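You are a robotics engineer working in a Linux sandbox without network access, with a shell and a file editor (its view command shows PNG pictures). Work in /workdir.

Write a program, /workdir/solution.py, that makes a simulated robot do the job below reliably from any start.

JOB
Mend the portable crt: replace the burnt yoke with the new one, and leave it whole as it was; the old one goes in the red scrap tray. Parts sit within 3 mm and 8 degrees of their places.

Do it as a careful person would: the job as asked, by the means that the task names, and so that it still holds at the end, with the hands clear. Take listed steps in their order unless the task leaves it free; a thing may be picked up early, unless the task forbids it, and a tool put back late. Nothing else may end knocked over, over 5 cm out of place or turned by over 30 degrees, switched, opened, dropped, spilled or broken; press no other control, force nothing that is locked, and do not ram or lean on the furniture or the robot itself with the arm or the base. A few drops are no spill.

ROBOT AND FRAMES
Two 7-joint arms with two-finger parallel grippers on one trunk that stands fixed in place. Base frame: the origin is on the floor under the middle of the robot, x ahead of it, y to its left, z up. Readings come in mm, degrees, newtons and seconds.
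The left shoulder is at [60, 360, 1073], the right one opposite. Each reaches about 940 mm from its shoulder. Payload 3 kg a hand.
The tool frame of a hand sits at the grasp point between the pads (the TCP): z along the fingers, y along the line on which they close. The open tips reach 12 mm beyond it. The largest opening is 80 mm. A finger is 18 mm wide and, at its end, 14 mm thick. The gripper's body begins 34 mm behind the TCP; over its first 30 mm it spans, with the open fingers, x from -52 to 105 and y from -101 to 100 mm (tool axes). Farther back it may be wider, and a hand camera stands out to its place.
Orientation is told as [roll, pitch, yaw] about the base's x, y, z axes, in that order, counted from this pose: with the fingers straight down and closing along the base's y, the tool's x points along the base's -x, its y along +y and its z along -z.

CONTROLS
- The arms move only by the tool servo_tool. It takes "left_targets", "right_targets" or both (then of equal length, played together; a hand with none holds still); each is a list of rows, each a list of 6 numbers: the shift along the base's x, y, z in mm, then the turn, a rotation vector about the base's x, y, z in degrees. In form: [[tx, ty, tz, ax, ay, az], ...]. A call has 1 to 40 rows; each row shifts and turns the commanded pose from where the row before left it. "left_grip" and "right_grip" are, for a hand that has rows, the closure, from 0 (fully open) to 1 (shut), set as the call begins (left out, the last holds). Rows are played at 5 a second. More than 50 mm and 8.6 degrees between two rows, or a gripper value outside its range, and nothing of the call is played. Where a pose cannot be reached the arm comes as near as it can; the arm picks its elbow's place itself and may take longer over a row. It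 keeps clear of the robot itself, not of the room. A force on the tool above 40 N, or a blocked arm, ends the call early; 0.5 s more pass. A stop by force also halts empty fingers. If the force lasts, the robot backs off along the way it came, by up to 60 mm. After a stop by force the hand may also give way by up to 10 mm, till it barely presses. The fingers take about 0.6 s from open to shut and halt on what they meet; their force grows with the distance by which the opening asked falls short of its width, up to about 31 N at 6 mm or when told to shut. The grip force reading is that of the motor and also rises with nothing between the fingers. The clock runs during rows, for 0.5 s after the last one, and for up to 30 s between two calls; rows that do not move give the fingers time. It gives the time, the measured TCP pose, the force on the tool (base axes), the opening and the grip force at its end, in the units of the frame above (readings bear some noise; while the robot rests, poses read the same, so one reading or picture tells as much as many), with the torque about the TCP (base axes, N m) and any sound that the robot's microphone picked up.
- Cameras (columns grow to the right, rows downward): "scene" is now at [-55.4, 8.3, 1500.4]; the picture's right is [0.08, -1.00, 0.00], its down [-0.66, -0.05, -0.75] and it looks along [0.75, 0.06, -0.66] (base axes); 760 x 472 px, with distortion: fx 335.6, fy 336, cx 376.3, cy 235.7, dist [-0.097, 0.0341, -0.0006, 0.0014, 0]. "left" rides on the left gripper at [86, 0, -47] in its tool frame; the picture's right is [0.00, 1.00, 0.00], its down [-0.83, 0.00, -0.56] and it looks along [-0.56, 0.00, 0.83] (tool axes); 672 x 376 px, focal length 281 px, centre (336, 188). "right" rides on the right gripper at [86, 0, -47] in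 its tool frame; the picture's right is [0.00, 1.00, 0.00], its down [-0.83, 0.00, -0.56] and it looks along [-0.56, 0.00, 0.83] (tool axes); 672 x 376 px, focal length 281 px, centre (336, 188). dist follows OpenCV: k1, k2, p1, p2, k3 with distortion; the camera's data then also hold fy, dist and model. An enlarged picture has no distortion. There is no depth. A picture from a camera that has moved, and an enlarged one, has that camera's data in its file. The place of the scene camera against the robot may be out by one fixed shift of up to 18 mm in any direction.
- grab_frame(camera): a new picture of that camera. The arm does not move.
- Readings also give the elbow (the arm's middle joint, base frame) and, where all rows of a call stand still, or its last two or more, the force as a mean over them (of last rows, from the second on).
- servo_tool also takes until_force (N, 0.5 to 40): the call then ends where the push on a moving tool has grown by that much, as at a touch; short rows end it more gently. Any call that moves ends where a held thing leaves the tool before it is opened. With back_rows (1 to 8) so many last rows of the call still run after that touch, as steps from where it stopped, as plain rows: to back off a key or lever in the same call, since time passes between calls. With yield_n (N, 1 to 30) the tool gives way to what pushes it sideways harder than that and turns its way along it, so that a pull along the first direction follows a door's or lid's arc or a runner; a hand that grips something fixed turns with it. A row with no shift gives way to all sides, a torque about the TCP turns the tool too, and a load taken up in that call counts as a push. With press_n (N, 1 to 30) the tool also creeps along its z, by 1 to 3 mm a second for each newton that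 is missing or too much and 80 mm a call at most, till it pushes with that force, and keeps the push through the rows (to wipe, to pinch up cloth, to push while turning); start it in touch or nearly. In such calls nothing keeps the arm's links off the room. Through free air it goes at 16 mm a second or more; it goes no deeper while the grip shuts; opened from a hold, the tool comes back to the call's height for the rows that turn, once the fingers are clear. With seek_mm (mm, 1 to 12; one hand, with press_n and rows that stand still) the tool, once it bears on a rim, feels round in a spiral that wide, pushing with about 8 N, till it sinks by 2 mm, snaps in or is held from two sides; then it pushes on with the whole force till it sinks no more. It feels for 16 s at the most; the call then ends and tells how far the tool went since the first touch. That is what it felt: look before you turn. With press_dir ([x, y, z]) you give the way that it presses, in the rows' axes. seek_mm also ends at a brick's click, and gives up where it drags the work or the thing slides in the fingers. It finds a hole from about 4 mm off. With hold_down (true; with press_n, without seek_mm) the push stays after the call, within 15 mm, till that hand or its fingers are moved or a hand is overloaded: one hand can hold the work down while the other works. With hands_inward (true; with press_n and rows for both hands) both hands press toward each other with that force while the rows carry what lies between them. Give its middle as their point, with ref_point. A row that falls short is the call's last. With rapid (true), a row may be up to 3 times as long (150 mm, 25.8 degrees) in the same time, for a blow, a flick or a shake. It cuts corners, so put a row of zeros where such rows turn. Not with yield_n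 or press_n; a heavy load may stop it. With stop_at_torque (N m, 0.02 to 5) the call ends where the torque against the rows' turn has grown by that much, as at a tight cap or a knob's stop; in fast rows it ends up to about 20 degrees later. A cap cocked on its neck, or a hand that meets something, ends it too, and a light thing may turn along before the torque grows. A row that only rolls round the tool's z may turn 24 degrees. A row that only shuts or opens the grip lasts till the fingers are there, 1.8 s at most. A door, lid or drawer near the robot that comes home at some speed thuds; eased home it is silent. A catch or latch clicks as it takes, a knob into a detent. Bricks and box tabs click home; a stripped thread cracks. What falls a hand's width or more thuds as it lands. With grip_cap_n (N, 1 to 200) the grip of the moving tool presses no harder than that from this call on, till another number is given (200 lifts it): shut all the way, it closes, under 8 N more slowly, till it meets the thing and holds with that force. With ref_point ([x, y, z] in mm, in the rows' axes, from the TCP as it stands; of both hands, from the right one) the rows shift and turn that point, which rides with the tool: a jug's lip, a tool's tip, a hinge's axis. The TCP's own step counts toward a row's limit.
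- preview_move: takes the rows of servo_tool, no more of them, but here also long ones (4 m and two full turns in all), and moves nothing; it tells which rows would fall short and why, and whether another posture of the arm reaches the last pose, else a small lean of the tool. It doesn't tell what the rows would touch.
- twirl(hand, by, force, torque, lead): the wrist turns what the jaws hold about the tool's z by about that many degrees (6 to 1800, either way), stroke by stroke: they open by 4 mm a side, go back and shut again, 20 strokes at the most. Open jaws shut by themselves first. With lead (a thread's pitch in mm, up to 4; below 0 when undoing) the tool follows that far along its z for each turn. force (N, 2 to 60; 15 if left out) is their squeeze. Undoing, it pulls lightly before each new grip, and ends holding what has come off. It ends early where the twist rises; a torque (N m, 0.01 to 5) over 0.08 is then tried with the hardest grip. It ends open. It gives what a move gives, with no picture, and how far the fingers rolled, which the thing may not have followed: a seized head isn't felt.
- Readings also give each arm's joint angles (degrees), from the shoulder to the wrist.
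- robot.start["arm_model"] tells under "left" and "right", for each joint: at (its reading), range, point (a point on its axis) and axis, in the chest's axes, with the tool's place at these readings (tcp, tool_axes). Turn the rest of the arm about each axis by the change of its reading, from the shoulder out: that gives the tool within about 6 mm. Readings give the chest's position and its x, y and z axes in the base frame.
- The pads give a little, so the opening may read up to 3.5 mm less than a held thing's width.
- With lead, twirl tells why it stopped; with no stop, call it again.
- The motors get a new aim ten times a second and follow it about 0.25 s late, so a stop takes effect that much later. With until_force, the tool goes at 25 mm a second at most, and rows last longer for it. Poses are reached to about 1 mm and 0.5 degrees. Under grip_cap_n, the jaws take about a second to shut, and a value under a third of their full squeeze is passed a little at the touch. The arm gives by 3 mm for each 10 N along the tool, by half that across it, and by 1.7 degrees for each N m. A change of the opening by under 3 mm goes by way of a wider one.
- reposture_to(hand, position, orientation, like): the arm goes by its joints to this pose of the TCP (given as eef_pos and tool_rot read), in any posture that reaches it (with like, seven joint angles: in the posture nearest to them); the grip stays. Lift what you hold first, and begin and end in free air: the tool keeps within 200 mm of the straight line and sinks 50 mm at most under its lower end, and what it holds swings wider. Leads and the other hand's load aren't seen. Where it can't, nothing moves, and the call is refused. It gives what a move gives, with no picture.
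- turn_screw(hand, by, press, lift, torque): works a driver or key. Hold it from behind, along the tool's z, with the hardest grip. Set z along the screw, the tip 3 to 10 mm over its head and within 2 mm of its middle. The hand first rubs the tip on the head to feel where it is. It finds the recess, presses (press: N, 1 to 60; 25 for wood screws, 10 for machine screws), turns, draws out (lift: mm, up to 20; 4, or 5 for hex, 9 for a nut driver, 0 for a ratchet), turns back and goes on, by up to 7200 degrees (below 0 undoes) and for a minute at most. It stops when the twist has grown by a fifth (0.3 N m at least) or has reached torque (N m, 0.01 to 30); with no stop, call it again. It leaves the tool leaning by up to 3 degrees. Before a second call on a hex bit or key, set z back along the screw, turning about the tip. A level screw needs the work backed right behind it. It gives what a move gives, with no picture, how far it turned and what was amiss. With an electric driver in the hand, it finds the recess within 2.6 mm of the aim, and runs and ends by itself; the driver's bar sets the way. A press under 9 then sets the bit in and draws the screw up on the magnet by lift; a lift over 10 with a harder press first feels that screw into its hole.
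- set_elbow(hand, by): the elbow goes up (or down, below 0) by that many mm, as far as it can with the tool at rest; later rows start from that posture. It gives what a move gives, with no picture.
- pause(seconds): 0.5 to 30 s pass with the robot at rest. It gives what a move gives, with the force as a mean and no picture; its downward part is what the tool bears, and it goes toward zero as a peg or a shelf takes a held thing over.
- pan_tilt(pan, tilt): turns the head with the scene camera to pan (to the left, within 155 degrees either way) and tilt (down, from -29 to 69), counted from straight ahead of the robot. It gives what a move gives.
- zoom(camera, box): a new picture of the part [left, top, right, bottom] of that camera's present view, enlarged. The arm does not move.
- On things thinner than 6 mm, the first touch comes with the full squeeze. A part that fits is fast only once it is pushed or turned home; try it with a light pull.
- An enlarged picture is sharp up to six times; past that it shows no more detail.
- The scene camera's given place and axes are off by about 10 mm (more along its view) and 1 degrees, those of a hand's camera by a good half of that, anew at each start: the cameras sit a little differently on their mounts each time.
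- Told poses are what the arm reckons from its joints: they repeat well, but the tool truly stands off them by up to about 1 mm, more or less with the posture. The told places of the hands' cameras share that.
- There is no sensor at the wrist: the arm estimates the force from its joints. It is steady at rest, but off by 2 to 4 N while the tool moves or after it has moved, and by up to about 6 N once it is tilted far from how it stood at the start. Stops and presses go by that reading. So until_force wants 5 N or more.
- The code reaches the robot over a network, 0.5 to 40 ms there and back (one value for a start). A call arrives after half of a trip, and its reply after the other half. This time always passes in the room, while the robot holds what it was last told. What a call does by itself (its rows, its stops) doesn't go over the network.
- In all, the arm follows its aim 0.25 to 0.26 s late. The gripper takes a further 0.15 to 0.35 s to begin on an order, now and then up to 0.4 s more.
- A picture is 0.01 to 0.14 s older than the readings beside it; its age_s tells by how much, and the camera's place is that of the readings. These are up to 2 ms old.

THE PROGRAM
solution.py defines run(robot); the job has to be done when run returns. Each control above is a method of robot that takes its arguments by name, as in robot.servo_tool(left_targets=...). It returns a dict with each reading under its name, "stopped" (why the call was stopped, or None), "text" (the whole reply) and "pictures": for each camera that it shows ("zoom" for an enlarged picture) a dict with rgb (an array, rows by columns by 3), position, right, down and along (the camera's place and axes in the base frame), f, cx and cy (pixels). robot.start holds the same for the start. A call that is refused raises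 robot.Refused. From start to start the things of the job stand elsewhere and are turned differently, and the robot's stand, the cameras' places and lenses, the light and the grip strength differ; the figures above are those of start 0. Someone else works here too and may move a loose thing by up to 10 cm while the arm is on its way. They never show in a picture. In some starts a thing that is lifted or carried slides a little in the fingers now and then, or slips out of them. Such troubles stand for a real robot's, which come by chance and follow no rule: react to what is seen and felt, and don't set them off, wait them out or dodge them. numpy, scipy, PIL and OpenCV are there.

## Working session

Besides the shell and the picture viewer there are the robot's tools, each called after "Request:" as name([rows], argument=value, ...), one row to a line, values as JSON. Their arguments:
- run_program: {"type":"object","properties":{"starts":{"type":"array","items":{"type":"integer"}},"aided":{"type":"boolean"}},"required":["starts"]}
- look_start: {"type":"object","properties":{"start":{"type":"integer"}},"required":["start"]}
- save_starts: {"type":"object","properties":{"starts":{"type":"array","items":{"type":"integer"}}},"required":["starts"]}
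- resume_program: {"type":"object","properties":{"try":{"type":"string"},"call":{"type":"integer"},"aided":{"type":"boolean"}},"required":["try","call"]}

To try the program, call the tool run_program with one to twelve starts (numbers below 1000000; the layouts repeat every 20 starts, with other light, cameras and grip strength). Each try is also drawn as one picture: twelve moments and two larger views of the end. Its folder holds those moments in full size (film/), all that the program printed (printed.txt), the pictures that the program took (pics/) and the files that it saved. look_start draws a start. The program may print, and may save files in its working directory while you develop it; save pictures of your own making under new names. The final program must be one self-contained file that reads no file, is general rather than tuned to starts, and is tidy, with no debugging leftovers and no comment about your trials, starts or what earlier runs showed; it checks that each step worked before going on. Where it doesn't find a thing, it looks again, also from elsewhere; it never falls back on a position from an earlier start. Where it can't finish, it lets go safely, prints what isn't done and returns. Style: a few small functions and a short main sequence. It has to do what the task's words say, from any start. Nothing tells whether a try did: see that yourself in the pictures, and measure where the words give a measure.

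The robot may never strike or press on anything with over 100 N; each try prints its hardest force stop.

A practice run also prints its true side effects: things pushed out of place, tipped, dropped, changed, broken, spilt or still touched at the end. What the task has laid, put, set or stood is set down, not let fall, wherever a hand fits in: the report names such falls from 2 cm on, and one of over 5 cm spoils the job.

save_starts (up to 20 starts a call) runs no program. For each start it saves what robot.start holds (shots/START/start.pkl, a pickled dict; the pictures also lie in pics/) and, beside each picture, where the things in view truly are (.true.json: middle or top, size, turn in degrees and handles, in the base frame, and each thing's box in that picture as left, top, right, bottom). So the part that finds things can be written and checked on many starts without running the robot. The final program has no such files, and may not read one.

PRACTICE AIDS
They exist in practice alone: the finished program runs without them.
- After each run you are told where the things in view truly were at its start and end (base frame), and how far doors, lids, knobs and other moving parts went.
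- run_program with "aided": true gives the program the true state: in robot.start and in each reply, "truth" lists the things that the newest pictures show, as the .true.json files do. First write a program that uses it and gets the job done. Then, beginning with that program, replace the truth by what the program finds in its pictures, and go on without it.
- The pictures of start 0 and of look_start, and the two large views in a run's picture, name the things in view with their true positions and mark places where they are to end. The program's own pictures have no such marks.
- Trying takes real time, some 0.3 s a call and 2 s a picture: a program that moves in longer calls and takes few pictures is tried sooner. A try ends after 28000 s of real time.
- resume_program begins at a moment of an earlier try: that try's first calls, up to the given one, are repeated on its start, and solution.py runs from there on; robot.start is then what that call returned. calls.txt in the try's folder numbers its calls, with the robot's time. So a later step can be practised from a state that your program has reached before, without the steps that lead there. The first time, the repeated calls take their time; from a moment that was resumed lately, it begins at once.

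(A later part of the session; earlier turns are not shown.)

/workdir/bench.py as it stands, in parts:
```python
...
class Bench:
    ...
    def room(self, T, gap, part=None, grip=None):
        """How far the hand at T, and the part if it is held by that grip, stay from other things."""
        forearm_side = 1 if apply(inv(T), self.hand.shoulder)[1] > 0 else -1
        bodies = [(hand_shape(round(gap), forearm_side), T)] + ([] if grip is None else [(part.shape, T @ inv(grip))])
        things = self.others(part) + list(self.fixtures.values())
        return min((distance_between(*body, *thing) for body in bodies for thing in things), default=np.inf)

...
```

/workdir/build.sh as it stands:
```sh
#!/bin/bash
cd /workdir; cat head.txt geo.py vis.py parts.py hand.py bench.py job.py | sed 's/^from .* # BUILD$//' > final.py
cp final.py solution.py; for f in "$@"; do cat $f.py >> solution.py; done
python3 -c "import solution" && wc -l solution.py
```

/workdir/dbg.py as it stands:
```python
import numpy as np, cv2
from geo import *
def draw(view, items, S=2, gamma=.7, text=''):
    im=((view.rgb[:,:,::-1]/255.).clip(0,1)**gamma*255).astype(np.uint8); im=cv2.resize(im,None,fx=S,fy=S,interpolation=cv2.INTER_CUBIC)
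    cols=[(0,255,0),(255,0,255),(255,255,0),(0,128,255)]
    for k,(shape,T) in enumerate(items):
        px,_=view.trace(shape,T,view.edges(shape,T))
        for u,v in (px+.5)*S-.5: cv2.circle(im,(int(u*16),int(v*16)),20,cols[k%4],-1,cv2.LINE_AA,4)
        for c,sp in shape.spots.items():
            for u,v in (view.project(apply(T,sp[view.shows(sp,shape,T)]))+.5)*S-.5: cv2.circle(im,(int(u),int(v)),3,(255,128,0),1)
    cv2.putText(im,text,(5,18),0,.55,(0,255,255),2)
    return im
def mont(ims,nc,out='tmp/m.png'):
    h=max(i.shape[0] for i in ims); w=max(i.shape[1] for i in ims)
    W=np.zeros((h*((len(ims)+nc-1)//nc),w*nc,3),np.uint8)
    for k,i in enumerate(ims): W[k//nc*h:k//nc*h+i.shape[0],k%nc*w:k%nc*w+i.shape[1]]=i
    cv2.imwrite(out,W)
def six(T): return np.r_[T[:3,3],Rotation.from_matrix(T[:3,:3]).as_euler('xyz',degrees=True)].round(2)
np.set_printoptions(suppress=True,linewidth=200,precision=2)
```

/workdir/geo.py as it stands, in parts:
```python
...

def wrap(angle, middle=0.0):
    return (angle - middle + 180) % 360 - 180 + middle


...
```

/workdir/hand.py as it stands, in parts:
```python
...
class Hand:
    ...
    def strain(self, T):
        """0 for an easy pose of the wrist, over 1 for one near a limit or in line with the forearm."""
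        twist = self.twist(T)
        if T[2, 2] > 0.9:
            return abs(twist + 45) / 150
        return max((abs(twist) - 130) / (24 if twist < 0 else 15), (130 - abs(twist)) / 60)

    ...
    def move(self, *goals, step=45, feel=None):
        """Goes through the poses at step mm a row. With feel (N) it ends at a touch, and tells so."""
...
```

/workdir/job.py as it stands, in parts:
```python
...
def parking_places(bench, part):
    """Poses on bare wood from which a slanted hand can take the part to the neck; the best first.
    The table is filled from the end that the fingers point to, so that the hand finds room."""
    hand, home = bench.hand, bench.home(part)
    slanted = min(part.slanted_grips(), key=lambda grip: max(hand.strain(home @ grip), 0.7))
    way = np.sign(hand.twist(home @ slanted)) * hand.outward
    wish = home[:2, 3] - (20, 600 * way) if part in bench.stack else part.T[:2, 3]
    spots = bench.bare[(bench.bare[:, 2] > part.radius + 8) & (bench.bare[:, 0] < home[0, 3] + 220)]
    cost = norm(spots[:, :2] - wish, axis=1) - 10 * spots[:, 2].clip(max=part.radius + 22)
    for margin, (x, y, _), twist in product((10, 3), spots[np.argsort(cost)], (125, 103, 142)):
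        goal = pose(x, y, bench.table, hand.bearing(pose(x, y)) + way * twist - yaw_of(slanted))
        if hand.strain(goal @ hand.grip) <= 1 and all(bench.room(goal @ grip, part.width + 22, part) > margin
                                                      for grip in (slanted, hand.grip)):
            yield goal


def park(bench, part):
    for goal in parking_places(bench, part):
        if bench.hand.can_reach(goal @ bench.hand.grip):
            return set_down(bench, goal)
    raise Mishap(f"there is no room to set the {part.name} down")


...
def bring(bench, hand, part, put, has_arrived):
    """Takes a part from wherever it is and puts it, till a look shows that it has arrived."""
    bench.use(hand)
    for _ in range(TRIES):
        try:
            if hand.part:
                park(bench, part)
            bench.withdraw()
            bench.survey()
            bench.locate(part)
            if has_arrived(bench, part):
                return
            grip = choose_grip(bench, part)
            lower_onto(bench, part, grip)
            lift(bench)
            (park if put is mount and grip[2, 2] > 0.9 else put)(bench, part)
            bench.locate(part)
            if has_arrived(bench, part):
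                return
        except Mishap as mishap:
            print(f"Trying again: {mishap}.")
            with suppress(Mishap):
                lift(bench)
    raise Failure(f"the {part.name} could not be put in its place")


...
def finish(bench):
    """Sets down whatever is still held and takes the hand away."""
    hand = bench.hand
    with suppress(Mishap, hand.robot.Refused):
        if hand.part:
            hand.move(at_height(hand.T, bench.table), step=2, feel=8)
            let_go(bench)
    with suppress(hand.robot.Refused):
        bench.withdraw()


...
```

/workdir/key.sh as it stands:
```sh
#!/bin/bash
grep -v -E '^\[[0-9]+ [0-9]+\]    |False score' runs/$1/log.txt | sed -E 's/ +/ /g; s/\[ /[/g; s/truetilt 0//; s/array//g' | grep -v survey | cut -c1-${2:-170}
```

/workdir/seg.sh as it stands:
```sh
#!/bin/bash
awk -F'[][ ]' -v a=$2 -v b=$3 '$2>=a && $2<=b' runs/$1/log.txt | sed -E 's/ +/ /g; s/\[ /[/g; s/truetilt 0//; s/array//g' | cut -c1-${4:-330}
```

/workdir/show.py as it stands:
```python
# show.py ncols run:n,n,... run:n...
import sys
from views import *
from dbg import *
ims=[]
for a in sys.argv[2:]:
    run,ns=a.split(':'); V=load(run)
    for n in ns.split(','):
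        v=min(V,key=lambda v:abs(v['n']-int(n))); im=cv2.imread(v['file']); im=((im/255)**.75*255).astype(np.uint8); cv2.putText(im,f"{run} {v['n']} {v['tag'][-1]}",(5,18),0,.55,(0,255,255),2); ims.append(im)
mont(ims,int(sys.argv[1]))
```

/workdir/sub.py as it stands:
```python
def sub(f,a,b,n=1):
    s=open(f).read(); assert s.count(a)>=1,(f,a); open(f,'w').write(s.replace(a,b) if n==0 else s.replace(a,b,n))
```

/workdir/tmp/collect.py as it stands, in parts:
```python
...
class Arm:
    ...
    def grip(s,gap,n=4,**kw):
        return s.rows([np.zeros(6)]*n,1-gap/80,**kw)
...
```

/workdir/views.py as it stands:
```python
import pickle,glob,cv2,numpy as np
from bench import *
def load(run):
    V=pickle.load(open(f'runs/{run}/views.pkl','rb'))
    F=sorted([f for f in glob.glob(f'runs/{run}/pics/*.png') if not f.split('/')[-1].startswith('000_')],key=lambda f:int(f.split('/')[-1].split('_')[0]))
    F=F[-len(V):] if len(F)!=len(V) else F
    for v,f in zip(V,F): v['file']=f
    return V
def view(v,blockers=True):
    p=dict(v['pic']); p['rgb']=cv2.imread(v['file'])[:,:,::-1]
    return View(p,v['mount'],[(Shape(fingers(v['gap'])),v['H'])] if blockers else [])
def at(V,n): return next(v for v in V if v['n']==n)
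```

View /workdir/tmp/m.png

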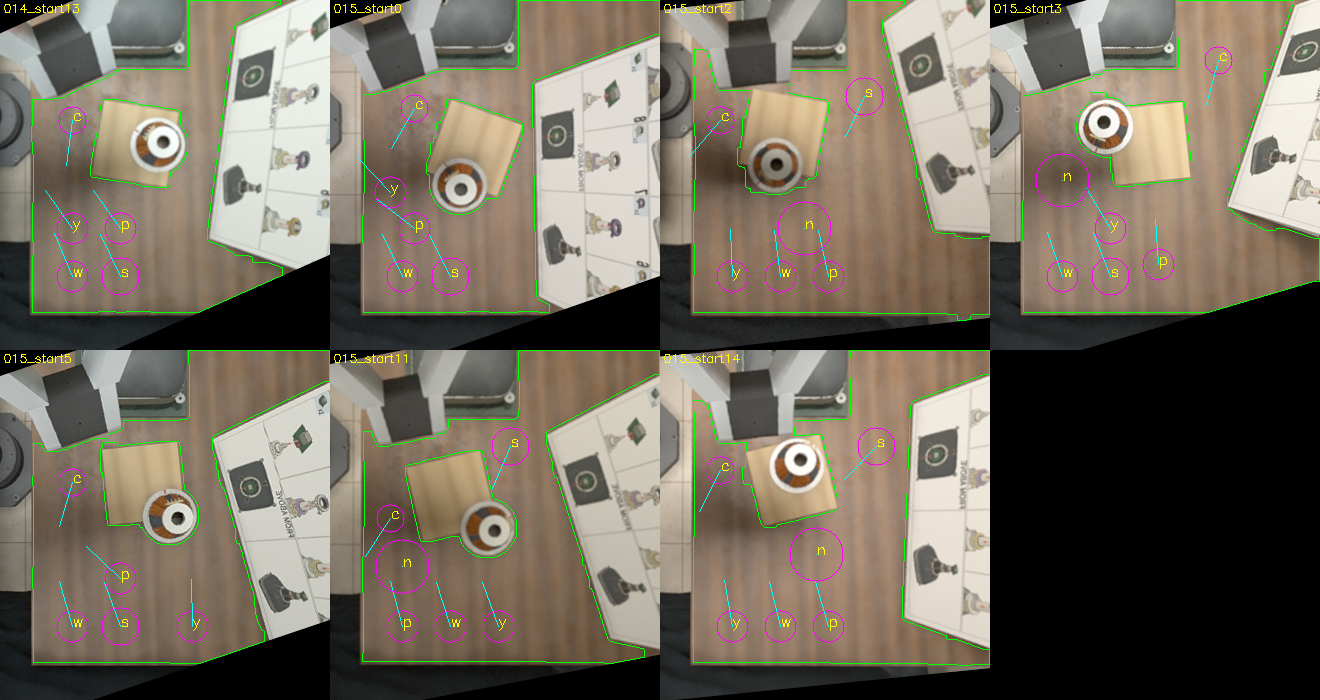

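```bash
cd /workdir && cat > tmp/e3.py <<'E'
import sys,re; sys.path.insert(0,'.')
from sub import sub
sub('job.py','''    cost = norm(spots[:, :2] - wish''','''    if is_upright(hand.grip):
        spots = np.vstack([spots, (*part.T[:2, 3], part.radius)])
    cost = norm(spots[:, :2] - wish''')
sub('job.py','all(bench.room(goal @ grip, part.width + 22, part) > margin','all(bench.room(goal @ grip, part.width + 22, part, grip) > margin')
sub('job.py','put is mount and grip[2, 2] > 0.9','put is mount and is_upright(grip)')
sub('hand.py','if T[2, 2] > 0.9:','if is_upright(T):')
sub('geo.py','''def wrap(''','''def is_upright(T):
    return T[2, 2] > 0.9


def wrap(''')
sub('job.py','''    with suppress(Mishap, hand.robot.Refused):
        if hand.part:
            hand.move(at_height''','''    with suppress(Mishap, hand.robot.Refused):
        if hand.part:
            park(bench, hand.part)
    with suppress(Mishap, hand.robot.Refused):
        if hand.part:
            hand.move(at_height''')
E
python3 tmp/e3.py; python3 tmp/parksim.py 014_start13 015_start{0,2,3,5,11,14}; ./build.sh dev
```

```text
014_start13 | [590. -99.] | end 624 | s 30 tw-125 0.1s | w 13 tw-125 0.1s | p 17 tw-125 0.3s | y 18 tw-125 0.7s | c 20 tw125 0.5s | yoke direct
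015_start0 | [ 740. -100.] | end 624 | s 17 tw-125 0.0s | w 11 tw-125 0.0s | p 10 tw-142 0.4s | y 28 tw-125 0.8s | c 13 tw142 0.7s | yoke direct
015_start2 | [540.  50.] | end 640 | s 17 tw125 0.1s | w 14 tw-125 0.0s | p 16 tw-125 0.0s | y 14 tw-125 0.0s | c 13 tw142 0.1s | n 36 tw40 0.1s
015_start3 | [640. -50.] | end 624 | s 29 tw-125 0.0s | w 15 tw-125 0.1s | p 17 tw-103 0.1s | y 11 tw-125 0.0s | c 10 tw125 0.7s | n 43 tw55 0.0s
015_start5 | [590. -51.] | end 626 | s 32 tw-125 0.0s | w 15 tw-125 0.1s | p 15 tw-142 0.3s | y 17 tw-103 0.3s | c 29 tw125 0.7s | yoke direct
015_start11 | [690.   1.] | end 626 | s 13 tw125 0.8s | w 26 tw-125 0.0s | p 14 tw-125 0.0s | y 10 tw-125 0.0s | c 34 tw125 0.8s | n 31 tw-140 0.8s
015_start14 | [690.  50.] | end 630 | s 15 tw142 1.2s | w 37 tw-125 0.0s | p 15 tw-125 0.0s | y 17 tw-125 0.0s | c 37 tw125 0.7s | n 14 tw-140 0.1s
1184 solution.py
```

Request:
run_program(starts=[0,2,11,14,1,4,6,7,8,9,10,12], aided=true)

```text
start 0: the program ran to its end; ended at 1130 s after 511 calls; force stops 0; side effects: none; picture: runs/016_start0/film.png
truly, at the start (base frame, mm): new yoke middle [737.0, 272.0, 772.0], turned -34.0 degrees; yoke wedge middle [707.0, -156.0, 853.0], turned -120.0 degrees; yoke wedge middle [805.0, -100.0, 853.0], turned 0.0 degrees; yoke wedge middle [707.0, -44.0, 853.0], turned 120.0 degrees; yellow magnet ring middle [736.0, -100.0, 927.0], turned -90.0 degrees; purple magnet ring middle [736.0, -100.0, 937.0], turned -90.0 degrees; white magnet ring middle [736.0, -100.0, 947.0], turned -90.0 degrees; neck clamp middle [740.0, -106.0, 917.0], turned -90.0 degrees; socket board middle [740.0, -100.0, 979.0], turned -90.0 degrees; burnt yoke middle [740.0, -100.0, 884.0], turned -90.0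 degrees; scrap top [791.0, -376.0, 744.0], turned -92.0 degrees
truly, at the end (base frame, mm): new yoke middle [740.0, -100.0, 884.0], turned -89.0 degrees; yoke wedge middle [707.0, -156.0, 853.0], turned -121.0 degrees; yoke wedge middle [805.0, -101.0, 853.0], turned -1.0 degrees; yoke wedge middle [707.0, -43.0, 853.0], turned 119.0 degrees; yellow magnet ring middle [737.0, -100.0, 927.0], turned -88.0 degrees; purple magnet ring middle [737.0, -100.0, 937.0], turned -87.0 degrees; white magnet ring middle [736.0, -100.0, 947.0], turned -89.0 degrees; neck clamp middle [740.0, -105.0, 917.0], turned -90.0 degrees; socket board middle [740.0, -100.0, 979.0], turned -90.0 degrees; burnt yoke middle [789.0, -375.0, 771.0], turned -131.0 degrees; scrap top [791.0, -376.0, 744.0], turned -92.0 degrees
[509] The yoke is replaced and the tube is whole again.
real 1157 cpu 159

start 2: the program ran to its end; ended at 1190 s after 527 calls; force stops 0; side effects: none; picture: runs/016_start2/film.png
truly, at the start (base frame, mm): new yoke middle [508.0, 379.0, 773.0], turned -136.0 degrees; yoke wedge middle [507.0, -6.0, 853.0], turned -120.0 degrees; yoke wedge middle [605.0, 50.0, 853.0], turned 0.0 degrees; yoke wedge middle [507.0, 106.0, 853.0], turned 120.0 degrees; yellow magnet ring middle [536.0, 50.0, 927.0], turned -90.0 degrees; purple magnet ring middle [536.0, 50.0, 937.0], turned -90.0 degrees; white magnet ring middle [536.0, 50.0, 947.0], turned -90.0 degrees; neck clamp middle [540.0, 44.0, 917.0], turned -90.0 degrees; socket board middle [540.0, 50.0, 979.0], turned -90.0 degrees; burnt yoke middle [540.0, 50.0, 884.0], turned -90.0 degrees; scrap top [545.0, -256.0, 744.0], turned -61.0 degrees
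truly, at the end (base frame, mm): new yoke middle [540.0, 50.0, 884.0], turned -89.0 degrees; yoke wedge middle [508.0, -6.0, 853.0], turned -120.0 degrees; yoke wedge middle [604.0, 49.0, 853.0], turned 0.0 degrees; yoke wedge middle [507.0, 107.0, 853.0], turned 120.0 degrees; yellow magnet ring middle [536.0, 50.0, 927.0], turned -90.0 degrees; purple magnet ring middle [537.0, 50.0, 937.0], turned -92.0 degrees; white magnet ring middle [537.0, 50.0, 947.0], turned -90.0 degrees; neck clamp middle [540.0, 44.0, 917.0], turned -90.0 degrees; socket board middle [540.0, 50.0, 979.0], turned -90.0 degrees; burnt yoke middle [545.0, -255.0, 771.0], turned -132.0 degrees; scrap top [545.0, -256.0, 744.0], turned -61.0 degrees; yoke board middle [524.0, 315.0, 743.0], turned -79.0 degrees; red scrap tray middle [545.0, -256.0, 756.0], turned -61.0 degrees
[525] The yoke is replaced and the tube is whole again.
real 1216 cpu 167

start 11: the program ran to its end; ended at 1153 s after 513 calls; force stops 0; side effects: none; picture: runs/016_start11/film.png
truly, at the start (base frame, mm): new yoke middle [744.0, 358.0, 771.0], turned 64.0 degrees; yoke wedge middle [657.0, -56.0, 853.0], turned -120.0 degrees; yoke wedge middle [755.0, 0.0, 853.0], turned 0.0 degrees; yoke wedge middle [657.0, 56.0, 853.0], turned 120.0 degrees; yellow magnet ring middle [686.0, 0.0, 927.0], turned -90.0 degrees; purple magnet ring middle [686.0, 0.0, 937.0], turned -90.0 degrees; white magnet ring middle [686.0, 0.0, 947.0], turned -90.0 degrees; neck clamp middle [690.0, -6.0, 917.0], turned -90.0 degrees; socket board middle [690.0, 0.0, 979.0], turned -90.0 degrees; burnt yoke middle [690.0, 0.0, 884.0], turned -90.0 degrees; scrap top [725.0, -327.0, 744.0], turned -53.0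 degrees
truly, at the end (base frame, mm): new yoke middle [690.0, 0.0, 884.0], turned -89.0 degrees; yoke wedge middle [658.0, -57.0, 853.0], turned -120.0 degrees; yoke wedge middle [756.0, 1.0, 853.0], turned 0.0 degrees; yoke wedge middle [658.0, 56.0, 853.0], turned 120.0 degrees; yellow magnet ring middle [687.0, 0.0, 927.0], turned -90.0 degrees; purple magnet ring middle [687.0, 0.0, 937.0], turned -91.0 degrees; white magnet ring middle [687.0, 0.0, 947.0], turned -90.0 degrees; neck clamp middle [690.0, -6.0, 917.0], turned -90.0 degrees; socket board middle [690.0, 0.0, 979.0], turned -90.0 degrees; burnt yoke middle [723.0, -327.0, 771.0], turned -127.0 degrees; scrap top [725.0, -327.0, 744.0], turned -53.0 degrees
[511] The yoke is replaced and the tube is whole again.
real 1175 cpu 157

start 14: the program ran to its end; ended at 1267 s after 557 calls; force stops 0; side effects: none; picture: runs/016_start14/film.png
truly, at the start (base frame, mm): new yoke middle [700.0, 283.0, 773.0], turned 33.0 degrees; yoke wedge middle [657.0, -6.0, 853.0], turned -120.0 degrees; yoke wedge middle [755.0, 50.0, 853.0], turned 0.0 degrees; yoke wedge middle [657.0, 106.0, 853.0], turned 120.0 degrees; yellow magnet ring middle [686.0, 50.0, 927.0], turned -90.0 degrees; purple magnet ring middle [686.0, 50.0, 937.0], turned -90.0 degrees; white magnet ring middle [686.0, 50.0, 947.0], turned -90.0 degrees; neck clamp middle [690.0, 44.0, 917.0], turned -90.0 degrees; socket board middle [690.0, 50.0, 979.0], turned -90.0 degrees; burnt yoke middle [690.0, 50.0, 884.0], turned -90.0 degrees; scrap top [729.0, -234.0, 744.0], turned -102.0 degrees
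truly, at the end (base frame, mm): new yoke middle [690.0, 50.0, 884.0], turned -90.0 degrees; yoke wedge middle [657.0, -6.0, 853.0], turned -120.0 degrees; yoke wedge middle [756.0, 51.0, 853.0], turned 1.0 degrees; yoke wedge middle [657.0, 107.0, 853.0], turned 120.0 degrees; yellow magnet ring middle [686.0, 50.0, 927.0], turned -91.0 degrees; purple magnet ring middle [686.0, 49.0, 937.0], turned -90.0 degrees; white magnet ring middle [686.0, 49.0, 947.0], turned -90.0 degrees; neck clamp middle [690.0, 44.0, 917.0], turned -90.0 degrees; socket board middle [863.0, 242.0, 754.0], turned -46.0 degrees; burnt yoke middle [727.0, -234.0, 771.0], turned -120.0 degrees; scrap top [729.0, -234.0, 744.0], turned -102.0 degrees
[59] Trying again: the left hand was held up: out of reach.
[494] Trying again: there is no way to take the socket board.
[504] Trying again: there is no way to take the socket board.
[514] Trying again: there is no way to take the socket board.
[524] Trying again: there is no way to take the socket board.
[534] Trying again: there is no way to take the socket board.
[544] Trying again: there is no way to take the socket board.
[554] Trying again: there is no way to take the socket board.
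[555] Stopped: the socket board could not be put in its place. Not done: put back the socket board.
real 1312 cpu 170

start 1: the program ran to its end; ended at 1104 s after 501 calls; force stops 0; side effects: none; picture: runs/016_start1/film.png
truly, at the start (base frame, mm): new yoke middle [506.0, 246.0, 771.0], turned -8.0 degrees; yoke wedge middle [557.0, -106.0, 853.0], turned -120.0 degrees; yoke wedge middle [655.0, -50.0, 853.0], turned 0.0 degrees; yoke wedge middle [557.0, 6.0, 853.0], turned 120.0 degrees; yellow magnet ring middle [586.0, -50.0, 927.0], turned -90.0 degrees; purple magnet ring middle [586.0, -50.0, 937.0], turned -90.0 degrees; white magnet ring middle [586.0, -50.0, 947.0], turned -90.0 degrees; neck clamp middle [590.0, -56.0, 917.0], turned -90.0 degrees; socket board middle [590.0, -50.0, 979.0], turned -90.0 degrees; burnt yoke middle [590.0, -50.0, 884.0], turned -90.0 degrees; scrap top [605.0, -322.0, 744.0], turned -96.0 degrees; yoke board middle [599.0, 244.0, 743.0], turned -89.0 degrees; tube leaflet middle [890.0, 321.0, 873.0], turned -90.0 degrees
truly, at the end (base frame, mm): new yoke middle [590.0, -50.0, 884.0], turned -90.0 degrees; yoke wedge middle [558.0, -107.0, 853.0], turned -119.0 degrees; yoke wedge middle [656.0, -51.0, 853.0], turned -1.0 degrees; yoke wedge middle [558.0, 7.0, 853.0], turned 119.0 degrees; yellow magnet ring middle [586.0, -50.0, 927.0], turned -90.0 degrees; purple magnet ring middle [587.0, -50.0, 937.0], turned -90.0 degrees; white magnet ring middle [586.0, -50.0, 947.0], turned -90.0 degrees; neck clamp middle [590.0, -56.0, 917.0], turned -89.0 degrees; socket board middle [590.0, -50.0, 979.0], turned -90.0 degrees; burnt yoke middle [606.0, -321.0, 771.0], turned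 -125.0 degrees; scrap top [605.0, -322.0, 744.0], turned -96.0 degrees; red scrap tray middle [605.0, -322.0, 756.0], turned -96.0 degrees
[470] Trying again: the fingers shut to 0.0 mm, which is not the socket board.
[499] The yoke is replaced and the tube is whole again.
real 1174 cpu 153

start 4: the program ran to its end; ended at 1328 s after 589 calls; force stops 0; side effects: none; picture: runs/016_start4/film.png
truly, at the start (base frame, mm): new yoke middle [617.0, 354.0, 772.0], turned -108.0 degrees; yoke wedge middle [557.0, -56.0, 853.0], turned -120.0 degrees; yoke wedge middle [655.0, 0.0, 853.0], turned 0.0 degrees; yoke wedge middle [557.0, 56.0, 853.0], turned 120.0 degrees; yellow magnet ring middle [586.0, 0.0, 927.0], turned -90.0 degrees; purple magnet ring middle [586.0, 0.0, 937.0], turned -90.0 degrees; white magnet ring middle [586.0, 0.0, 947.0], turned -90.0 degrees; neck clamp middle [590.0, -6.0, 917.0], turned -90.0 degrees; socket board middle [590.0, 0.0, 979.0], turned -90.0 degrees; burnt yoke middle [590.0, 0.0, 884.0], turned -90.0 degrees; scrap top [631.0, -273.0, 744.0], turned -88.0 degrees; yoke board middle [585.0, 275.0, 743.0], turned -108.0 degrees; tube leaflet middle [874.0, 344.0, 873.0], turned -103.0 degrees
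truly, at the end (base frame, mm): new yoke middle [590.0, -1.0, 884.0], turned -90.0 degrees; yoke wedge middle [558.0, -57.0, 853.0], turned -119.0 degrees; yoke wedge middle [655.0, -1.0, 853.0], turned 0.0 degrees; yoke wedge middle [559.0, 57.0, 853.0], turned 119.0 degrees; yellow magnet ring middle [587.0, 0.0, 927.0], turned -90.0 degrees; purple magnet ring middle [587.0, 0.0, 937.0], turned -92.0 degrees; white magnet ring middle [587.0, 0.0, 947.0], turned -90.0 degrees; neck clamp middle [590.0, -6.0, 917.0], turned -90.0 degrees; socket board middle [590.0, 0.0, 979.0], turned -90.0 degrees; burnt yoke middle [631.0, -271.0, 771.0], turned -136.0 degrees; scrap top [631.0, -273.0, 744.0], turned -88.0 degrees; yoke board middle [585.0, 275.0, 743.0], turned -108.0 degrees
[288] Trying again: the new yoke slipped out of the fingers.
[434] Trying again: the yellow ring slipped out of the fingers.
[587] The yoke is replaced and the tube is whole again.
real 1412 cpu 200

start 6: the program ran to its end; ended at 1327 s after 564 calls; force stops 0; side effects: none; picture: runs/016_start6/film.png
truly, at the start (base frame, mm): new yoke middle [669.0, 410.0, 772.0], turned -119.0 degrees; yoke wedge middle [657.0, -56.0, 853.0], turned -120.0 degrees; yoke wedge middle [755.0, 0.0, 853.0], turned 0.0 degrees; yoke wedge middle [657.0, 56.0, 853.0], turned 120.0 degrees; yellow magnet ring middle [686.0, 0.0, 927.0], turned -90.0 degrees; purple magnet ring middle [686.0, 0.0, 937.0], turned -90.0 degrees; white magnet ring middle [686.0, 0.0, 947.0], turned -90.0 degrees; neck clamp middle [690.0, -6.0, 917.0], turned -90.0 degrees; socket board middle [690.0, 0.0, 979.0], turned -90.0 degrees; burnt yoke middle [690.0, 0.0, 884.0], turned -90.0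 degrees; scrap top [717.0, -332.0, 744.0], turned -91.0 degrees
truly, at the end (base frame, mm): new yoke middle [690.0, 0.0, 884.0], turned -89.0 degrees; yoke wedge middle [656.0, -56.0, 853.0], turned -120.0 degrees; yoke wedge middle [756.0, -1.0, 853.0], turned -1.0 degrees; yoke wedge middle [658.0, 56.0, 853.0], turned 120.0 degrees; yellow magnet ring middle [687.0, 0.0, 927.0], turned -92.0 degrees; purple magnet ring middle [687.0, 0.0, 937.0], turned -90.0 degrees; white magnet ring middle [687.0, -1.0, 947.0], turned -90.0 degrees; neck clamp middle [690.0, -6.0, 917.0], turned -90.0 degrees; socket board middle [690.0, 0.0, 979.0], turned -90.0 degrees; burnt yoke middle [716.0, -333.0, 771.0], turned -128.0 degrees; scrap top [717.0, -332.0, 744.0], turned -91.0 degrees
[562] The yoke is replaced and the tube is whole again.
real 1389 cpu 216

start 7: the program ran to its end; ended at 1504 s after 679 calls; force stops 0; side effects: none; picture: runs/016_start7/film.png
truly, at the start (base frame, mm): new yoke middle [657.0, 343.0, 773.0], turned 148.0 degrees; yoke wedge middle [607.0, -6.0, 853.0], turned -120.0 degrees; yoke wedge middle [705.0, 50.0, 853.0], turned 0.0 degrees; yoke wedge middle [607.0, 106.0, 853.0], turned 120.0 degrees; yellow magnet ring middle [636.0, 50.0, 927.0], turned -90.0 degrees; purple magnet ring middle [636.0, 50.0, 937.0], turned -90.0 degrees; white magnet ring middle [636.0, 50.0, 947.0], turned -90.0 degrees; neck clamp middle [640.0, 44.0, 917.0], turned -90.0 degrees; socket board middle [640.0, 50.0, 979.0], turned -90.0 degrees; burnt yoke middle [640.0, 50.0, 884.0], turned -90.0 degrees; scrap top [625.0, -265.0, 744.0], turned -71.0 degrees
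truly, at the end (base frame, mm): new yoke middle [640.0, 50.0, 884.0], turned -89.0 degrees; yoke wedge middle [607.0, -6.0, 853.0], turned -120.0 degrees; yoke wedge middle [706.0, 51.0, 853.0], turned 0.0 degrees; yoke wedge middle [609.0, 107.0, 853.0], turned 120.0 degrees; yellow magnet ring middle [637.0, 51.0, 927.0], turned -94.0 degrees; purple magnet ring middle [637.0, 52.0, 937.0], turned -109.0 degrees; white magnet ring middle [621.0, 544.0, 745.0], turned -33.0 degrees; neck clamp middle [640.0, 44.0, 917.0], turned -90.0 degrees; socket board middle [836.0, 194.0, 754.0], turned -68.0 degrees; burnt yoke middle [625.0, -266.0, 771.0], turned -135.0 degrees; scrap top [625.0, -265.0, 744.0], turned -71.0 degrees
[58] Trying again: the left hand was held up: out of reach.
[87] Trying again: the white ring slipped out of the fingers.
[677] Stopped: the purple ring could not be put in its place. Not done: put back the purple ring; put back the white ring; put back the socket board.
real 1486 cpu 224

start 8: the program ran to its end; ended at 1143 s after 515 calls; force stops 0; side effects: none; picture: runs/016_start8/film.png
truly, at the start (base frame, mm): new yoke middle [539.0, 271.0, 773.0], turned -9.0 degrees; yoke wedge middle [557.0, -106.0, 853.0], turned -120.0 degrees; yoke wedge middle [655.0, -50.0, 853.0], turned 0.0 degrees; yoke wedge middle [557.0, 6.0, 853.0], turned 120.0 degrees; yellow magnet ring middle [586.0, -50.0, 927.0], turned -90.0 degrees; purple magnet ring middle [586.0, -50.0, 937.0], turned -90.0 degrees; white magnet ring middle [586.0, -50.0, 947.0], turned -90.0 degrees; neck clamp middle [590.0, -56.0, 917.0], turned -90.0 degrees; socket board middle [590.0, -50.0, 979.0], turned -90.0 degrees; burnt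 yoke middle [590.0, -50.0, 884.0], turned -90.0 degrees; scrap top [624.0, -351.0, 744.0], turned -58.0 degrees; tube leaflet middle [861.0, 307.0, 873.0], turned -99.0 degrees; yoke board middle [567.0, 225.0, 743.0], turned -78.0 degrees; portable tube middle [590.0, -50.0, 862.0], turned -90.0 degrees
truly, at the end (base frame, mm): new yoke middle [591.0, -50.0, 884.0], turned -90.0 degrees; yoke wedge middle [557.0, -106.0, 853.0], turned -120.0 degrees; yoke wedge middle [655.0, -50.0, 853.0], turned 0.0 degrees; yoke wedge middle [557.0, 6.0, 853.0], turned 119.0 degrees; yellow magnet ring middle [587.0, -50.0, 927.0], turned -91.0 degrees; purple magnet ring middle [587.0, -50.0, 937.0], turned -91.0 degrees; white magnet ring middle [587.0, -50.0, 947.0], turned -90.0 degrees; neck clamp middle [590.0, -55.0, 917.0], turned -90.0 degrees; socket board middle [590.0, -50.0, 979.0], turned -90.0 degrees; burnt yoke middle [624.0, -351.0, 771.0], turned -129.0 degrees; scrap top [624.0, -351.0, 744.0], turned -58.0 degrees; red scrap tray middle [624.0, -351.0, 756.0], turned -58.0 degrees
[513] The yoke is replaced and the tube is whole again.
real 1197 cpu 164

start 9: the program ran to its end; ended at 1329 s after 588 calls; force stops 0; side effects: none; picture: runs/016_start9/film.png
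truly, at the start (base frame, mm): new yoke middle [612.0, 226.0, 773.0], turned -107.0 degrees; yoke wedge middle [607.0, -56.0, 853.0], turned -120.0 degrees; yoke wedge middle [705.0, 0.0, 853.0], turned 0.0 degrees; yoke wedge middle [607.0, 56.0, 853.0], turned 120.0 degrees; yellow magnet ring middle [636.0, 0.0, 927.0], turned -90.0 degrees; purple magnet ring middle [636.0, 0.0, 937.0], turned -90.0 degrees; white magnet ring middle [636.0, 0.0, 947.0], turned -90.0 degrees; neck clamp middle [640.0, -6.0, 917.0], turned -90.0 degrees; socket board middle [640.0, 0.0, 979.0], turned -90.0 degrees; burnt yoke middle [640.0, 0.0, 884.0], turned -90.0 degrees; scrap top [653.0, -307.0, 744.0], turned -116.0 degrees
truly, at the end (base frame, mm): new yoke middle [640.0, 0.0, 884.0], turned -90.0 degrees; yoke wedge middle [606.0, -56.0, 853.0], turned -120.0 degrees; yoke wedge middle [706.0, -1.0, 853.0], turned 0.0 degrees; yoke wedge middle [608.0, 56.0, 853.0], turned 119.0 degrees; yellow magnet ring middle [637.0, 0.0, 927.0], turned -91.0 degrees; purple magnet ring middle [636.0, -1.0, 937.0], turned -92.0 degrees; white magnet ring middle [637.0, 0.0, 947.0], turned -90.0 degrees; neck clamp middle [640.0, -6.0, 917.0], turned -90.0 degrees; socket board middle [640.0, 0.0, 979.0], turned -90.0 degrees; burnt yoke middle [653.0, -310.0, 771.0], turned -125.0 degrees; scrap top [653.0, -307.0, 744.0], turned -116.0 degrees
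[586] The yoke is replaced and the tube is whole again.
real 1364 cpu 210

start 10: the program ran to its end; ended at 1178 s after 536 calls; force stops 0; side effects: none; picture: runs/016_start10/film.png
truly, at the start (base frame, mm): new yoke middle [570.0, 289.0, 772.0], turned 70.0 degrees; yoke wedge middle [557.0, -56.0, 853.0], turned -120.0 degrees; yoke wedge middle [655.0, 0.0, 853.0], turned 0.0 degrees; yoke wedge middle [557.0, 56.0, 853.0], turned 120.0 degrees; yellow magnet ring middle [586.0, 0.0, 927.0], turned -90.0 degrees; purple magnet ring middle [586.0, 0.0, 937.0], turned -90.0 degrees; white magnet ring middle [586.0, 0.0, 947.0], turned -90.0 degrees; neck clamp middle [590.0, -6.0, 917.0], turned -90.0 degrees; socket board middle [590.0, 0.0, 979.0], turned -90.0 degrees; burnt yoke middle [590.0, 0.0, 884.0], turned -90.0 degrees; scrap top [644.0, -304.0, 744.0], turned -95.0 degrees; yoke board middle [655.0, 297.0, 743.0], turned -91.0 degrees
truly, at the end (base frame, mm): new yoke middle [590.0, 0.0, 884.0], turned -90.0 degrees; yoke wedge middle [558.0, -56.0, 853.0], turned -120.0 degrees; yoke wedge middle [655.0, 1.0, 853.0], turned 1.0 degrees; yoke wedge middle [558.0, 56.0, 853.0], turned 119.0 degrees; yellow magnet ring middle [587.0, 0.0, 927.0], turned -90.0 degrees; purple magnet ring middle [587.0, 0.0, 937.0], turned -90.0 degrees; white magnet ring middle [587.0, 0.0, 947.0], turned -90.0 degrees; neck clamp middle [590.0, -6.0, 917.0], turned -90.0 degrees; socket board middle [590.0, 0.0, 979.0], turned -90.0 degrees; burnt yoke middle [642.0, -305.0, 771.0], turned -140.0 degrees; scrap top [644.0, -304.0, 744.0], turned -95.0 degrees
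[470] Trying again: the white ring slipped out of the fingers.
[534] The yoke is replaced and the tube is whole again.
real 1232 cpu 166

start 12: the program ran to its end; ended at 1221 s after 544 calls; force stops 0; side effects: none; picture: runs/016_start12/film.png
truly, at the start (base frame, mm): new yoke middle [630.0, 348.0, 773.0], turned -70.0 degrees; yoke wedge middle [607.0, -6.0, 853.0], turned -120.0 degrees; yoke wedge middle [705.0, 50.0, 853.0], turned 0.0 degrees; yoke wedge middle [607.0, 106.0, 853.0], turned 120.0 degrees; yellow magnet ring middle [636.0, 50.0, 927.0], turned -90.0 degrees; purple magnet ring middle [636.0, 50.0, 937.0], turned -90.0 degrees; white magnet ring middle [636.0, 50.0, 947.0], turned -90.0 degrees; neck clamp middle [640.0, 44.0, 917.0], turned -90.0 degrees; socket board middle [640.0, 50.0, 979.0], turned -90.0 degrees; burnt yoke middle [640.0, 50.0, 884.0], turned -90.0 degrees; scrap top [721.0, -229.0, 744.0], turned -64.0 degrees; red scrap tray middle [721.0, -229.0, 756.0], turned -64.0 degrees
truly, at the end (base frame, mm): new yoke middle [640.0, 50.0, 884.0], turned -89.0 degrees; yoke wedge middle [606.0, -6.0, 853.0], turned -121.0 degrees; yoke wedge middle [705.0, 50.0, 853.0], turned 0.0 degrees; yoke wedge middle [607.0, 106.0, 853.0], turned 120.0 degrees; yellow magnet ring middle [637.0, 50.0, 927.0], turned -91.0 degrees; purple magnet ring middle [637.0, 50.0, 937.0], turned -90.0 degrees; white magnet ring middle [637.0, 49.0, 947.0], turned -90.0 degrees; neck clamp middle [640.0, 44.0, 917.0], turned -89.0 degrees; socket board middle [640.0, 50.0, 979.0], turned -91.0 degrees; burnt yoke middle [721.0, -231.0, 771.0], turned -134.0 degrees; scrap top [721.0, -229.0, 744.0], turned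 -64.0 degrees
[542] The yoke is replaced and the tube is whole again.
real 1272 cpu 171
```

```bash
cd /workdir; ./seg.sh 016_start14 48 72 300; ./seg.sh 016_start14 488 496 400
```

```text
[48 147] bring/lower_onto l 7 [689.9 53. 998. ] [1 48 91] e [-0.2 -0.2 0.3] g 43.8 F [-1.9 0.8 2.2] q [10 27 9 100 56 52 72]
[49 149] grasp/set_gap l 4 [689.9 53.6 997.9] [0 48 90] e g 19.4 F [-0.7 0.3 1.8] q [10 27 9 100 56 52 72]
[50 151] bring/lift l 7 [690.2 53.2 1005.5] [0 48 90] e [0.3 -0.4 -0.4] g 19.4 F [-0.6 -0.8 2.3] q [10 26 9 100 56 53 73] heard: pop
[51 153] bring/lift l 5 [689.8 53.7 1025.2] [1 48 90] e [-0.1 0.1 -0.1] g 19.4 F [-1.7 1. 1.6] q [10 25 9 99 55 54 75]
[53 158] set_down/travel l 16 [860.7 244.3 809.1] [0 48 134] e [0.3 -0.2 -0.2] g 19.4 F [-1.1 0.4 2.6] q [2 58 6 75 73 26 75]
[54 160] park/set_down l 6 [860.2 244.6 786.5] [1 48 134] e [-0.2 0.1 0.2] g 19.4 F [-0.2 1.1 2.4] q [2 62 7 73 74 26 74]
[55 162] park/set_down l 9 [860.6 244.3 774.4] [0 48 134] e [0.2 -0.2 -0.4] g 19.4 F [-1.2 2. 0.2] q [2 63 7 72 74 26 73]
[56 164] let_go/set_gap l 4 [860.5 244.3 774.8] [0 48 134] e g 39.4 F [-1.1 0.4 0.9] q [2 63 7 72 74 26 73]
[57 165] let_go/lift l 2 [860.4 244. 784.8] [0 48 134] e [-0.1 -0.3 0. ] g 39.4 F [-0.9 -0.4 -1. ] q [2 62 7 73 74 26 74]
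[58 167] locate/set_gap l 4 [860.4 244.1 784.8] [0 48 134] e g 79.4 F [-1.2 -0.2 -0.5] q [2 62 7 73 74 26 74]
[59 174] inspect/travel l 40 [853.8 239.8 966.1] [0 31 86] e [23.9 28.2 40.6] g 79.4 F [-1.1 0.9 0.8] q [2 70 -3 25 34 88 84] left hand out of reach, approached as far as the arm can: row 9 (row 9: the arm is stretched; short by 21.0 mm and 5.0 degrees)
[59 174] !!! Trying again: the left hand was held up: out of reach.
[60 175] bring/lift l 2 [853.1 239. 976. ] [0 31 86] e [-0.7 -0.8 -0.1] g 79.4 F [0.1 3. 1.1] q [1 67 1 29 30 86 84]
[61 180] withdraw/travel l 19 [450.4 399.7 1152.5] [0 0 0] e [0.2 -0.3 -0.3] g 79.4 F [0. 0.8 0. ] q [-6 -30 0 136 0 74 -6]
[62 181] withdraw/relax l 0 [450.6 399.6 1152.5] [0 0 0] e g 79.4 F [0.2 0.7 1. ] q [-7 -30 1 136 1 74 -7]
[63 185] overlook/travel l 18 [630.1 350.9 1161.5] [0 34 -96] e [-0.3 0.2 0.2] g 79.4 F [0.3 -0.6 -0.6] q [5 2 7 106 -35 79 -75]
[64 187] survey/set_gap l 4 [630. 351. 1161.4] [0 34 -96] e g 0.0 F [-0.1 -0.9 -1.2] q [5 2 7 106 -35 79 -75]
[65 187] survey {'leaflet': ([918.4, 102.7, 741.3])} 166
[66 190] locate/set_gap l 4 [630. 351. 1161.4] [0 34 -96] e g 79.8 F [0. -0.3 -1.7] q [5 2 7 106 -35 79 -75]
[67 194] inspect/travel l 15 [829.6 211.2 925.1] [0 48 -136] e [-0.3 -0.4 -0.4] g 79.8 F [-0.8 -0.6 0.1] q [13 44 5 82 -67 48 -75]
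[68 194] see socket board True score 0.83 [1.0, 1.0] [863.6 242.7 740.4 -1. 1.4 -136.3] ERR [0.6 0.7 0.9] yaw -0.3 
[68 194] === bring white ring
[69 201] withdraw/travel l 26 [450.1 400.5 1153.1] [0 0 0] e [-0.1 0.5 0.3] g 79.8 F [-0.5 2.5 -0.9] q [-18 -31 10 136 5 74 -11]
[70 202] withdraw/relax l 0 [450.3 400.6 1153. ] [0 0 0] e g 79.8 F [-0.2 1.3 0.2] q [-8 -30 2 136 1 74 -7]
[71 206] overlook/travel l 18 [630.1 349.9 1160.7] [0 34 -96] e [-0.3 -0.8 -0.6] g 79.8 F [-0.8 0.3 -0.7] q [4 2 8 106 -35 79 -75]
[72 209] survey/set_gap l 4 [630. 349.8 1160.8] [0 34 -96] e g 0.0 F [0.9 0.3 -0.6] q [4 2 8 106 -35 79 -75]
[488 1117] overlook/travel l 18 [630.7 349.9 1161.9] [0 34 -96] e [-0.2 -0.5 0.6] g 80.0 F [-1.3 -0.6 -1.4] q [4 2 8 106 -35 78 -75]
[489 1119] survey/set_gap l 4 [630.7 349.9 1161.8] [0 34 -96] e g 0.0 F [-0.9 -1.1 -1.5] q [4 2 8 106 -35 78 -75]
[490 1119] survey {'leaflet': ([918.9, 102.4, 741.3]), 'tray': ([727.6, -234.6, 741.3, 0. , 0. , 77.3])} 165
[491 1122] locate/set_gap l 4 [630.7 349.9 1161.8] [0 34 -96] e g 79.8 F [-1.3 -1. -1.2] q [4 2 8 106 -35 78 -75]
[492 1125] inspect/travel l 15 [831.4 210.7 924.6] [-1 48 -137] e [0.4 -0.5 -0.3] g 79.8 F [-1.8 -0.4 -1.4] q [13 45 6 81 -67 49 -75]
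[493 1125] see socket board True score 0.80 [1.0, 1.0] [864.2 242.4 740.4 1.8 1.9 -136.3] ERR [1.2 0.4 0.9] yaw -0.3 
[494 1125] preview left hand would fall short: row 3, 4, 5, 6, 7, 8, 9, 10, 11, 12, 13, 14, 15, 16, 17, 18 (row 3: the arm is stretched; short by 12.0 mm and 21.0 degrees; another posture of the arm reaches the last pose)
[494 1125] !!! Trying again: there is no way to take the socket board.
[495 1128] bring/lift l 2 [831.4 210.9 934.4] [-1 48 -137] e [0. 0.2 -0.2] g 79.8 F [-2.7 -0.8 -0.9] q [12 44 6 81 -67 49 -76]
[496 1134] withdraw/travel l 26 [450. 400.1 1153.5] [0 0 0] e [-0.2 0.1 0.7] g 79.8 F [-1.8 2. 0.6] q [-18 -31 10 136 6 74 -11]
```

```bash
cd /workdir && ./key.sh 016_start7 | awk -F'[][ ]' '$2>=400' | grep -v " tube" | head -50
```

```text
[401 953] see yellow ring True score 0.92 [1.0] [693.3 602.2 740.5 -0. 0.6 -118.5] ERR [0.4 0.7 0.5] yaw -0.5 
[412 973] grip 0.98 change [-0. -0. 0.3 0. -0. 12.7] ERR [-0. -0. 0.4] yaw 12.9 
[422 991] see yellow ring True score 0.80 [1.0] [641.3 50.1 923. 1. -0.1 166.9] ERR [0.4 -0. 1. ] yaw -0.1 
[431 1014] see yellow ring True score 0.78 [1.0] [641.2 50. 923. 0.5 -0.3 167.1] ERR [0.3 -0.1 1. ] yaw 0.1 
[446 1038] grip 0.96 change [0.4 -0.1 -0.1 0. -0. 2.6] ERR [0.4 0.1 0.6] yaw 2.9 truetilt 1
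[457 1056] see yellow ring True score 0.79 [1.0] [641. 50.9 922.9 0.4 -0.6 175.8] ERR [-0. 0.2 0.9] yaw -0.2 
[458 1056] === bring purple ring
[466 1080] see purple ring True score 0.84 [1.0] [596.7 626.5 740.1 -0.8 1.4 -130.7] ERR [0.2 0.4 0.1] yaw -0.7 
[477 1107] grip 0.97 change [0.2 -0.1 0.1 0. -0. 8.4] ERR [0.3 0.7 0.1] yaw 8.4 
[488 1125] see purple ring True score 0.79 [1.0] [640.9 50.6 932.9 0.5 -1.9 172.1] ERR [-0.1 0.1 0.9] yaw 0.1 
[497 1149] see purple ring True score 0.77 [1.0] [641.6 50.8 932. 0.2 2.1 172.6] ERR [0.6 0.3 0. ] yaw 0.6 
[512 1173] grip 0.97 change [0.1 0.6 0.1 0. -0. 12.9] ERR [0.3 -0.4 0.3] yaw 13.7 
[521 1189] see purple ring True score 0.80 [1.0] [640.8 49.7 932.7 0.7 -1.6 166.5] ERR [-0.1 0.7 0.7] yaw 0.5 
[530 1212] see purple ring True score 0.80 [1.0] [641.7 49.9 931.8 -0.9 3.3 164.9] ERR [0.9 0.9 -0.2] yaw -1.1 
[542 1233] grip 0.96 change [0.5 0.2 0.1 0. -0. 18.6] ERR [0.4 -0.1 -0.2] yaw 17.8 
[551 1249] see purple ring True score 0.71 [1.0] [642.3 50.7 932.3 -1.7 4.5 162.6] ERR [1.5 0.9 0.3] yaw 0.6 
[560 1272] see purple ring True score 0.79 [1.0] [641.9 50.7 931.5 -1.8 3. 161.3] ERR [1. 0.9 -0.5] yaw -0.7 
[572 1293] grip 0.96 change [0. 0.8 0.4 1.5 -5. 16.3] ERR [-0.5 0.2 -0.5] yaw 15.7 truetilt 5
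[583 1310] see purple ring True score 0.78 [1.0] [640.7 50.5 933. 0.9 -2. 164.4] ERR [-0.1 0.6 1. ] yaw 0.4 
[592 1334] see purple ring True score 0.80 [1.0] [640.8 50.4 932.9 0.9 -1.7 164.5] ERR [-0.1 0.5 0.9] yaw 0.5 
[604 1354] grip 0.95 change [-0.2 -0.3 0.2 0. -0. -20.4] ERR [0.6 0.2 0.5] yaw -20.3 
[613 1370] see purple ring True score 0.79 [1.0] [641.8 50.4 931.7 0.1 1.7 -158.8] ERR [1.1 1. -0.3] yaw 1.2 
[622 1393] see purple ring True score 0.78 [1.0] [641.8 50.4 931.6 0.3 2. -159.4] ERR [1. 1. -0.4] yaw 0.6 
[634 1414] grip 0.97 change [0. 0.3 0.4 0. -0. 13.4] ERR [-0.2 0.2 0.3] yaw 13.8 truetilt 1
[643 1430] see purple ring True score 0.82 [1.0] [640.7 50.7 932.8 0.7 -1.4 166.9] ERR [-0.2 0.6 0.8] yaw -0.1 
[652 1453] see purple ring True score 0.77 [1.0] [640.9 50.6 933. 0.6 -1.5 166.8] ERR [0. 0.5 1. ] yaw -0.2 
[664 1475] grip 0.96 change [0.3 0.2 0.2 -0. -0. 15.8] ERR [0.1 0.7 0.1] yaw 17.0 
[676 1493] see purple ring True score 0.76 [1.0] [641. 50.6 932.8 1.1 -1.8 159.3] ERR [0.2 -0.1 0.8] yaw -1.7 
[677 1493] !!! Stopped: the purple ring could not be put in its place. Not done: put back the purple ring; put back the white ring; put back the socket board.
```

```bash
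cd /workdir && python3 show.py 2 016_start7:412,477 016_start9:420,460 016_start0:380,500; grep -c " grip " runs/016_*/log.txt
```

```text
runs/016_start0/log.txt:7
runs/016_start1/log.txt:6
runs/016_start10/log.txt:6
runs/016_start11/log.txt:6
runs/016_start12/log.txt:8
runs/016_start14/log.txt:5
runs/016_start2/log.txt:6
runs/016_start4/log.txt:6
runs/016_start6/log.txt:8
runs/016_start7/log.txt:11
runs/016_start8/log.txt:6
runs/016_start9/log.txt:8
```

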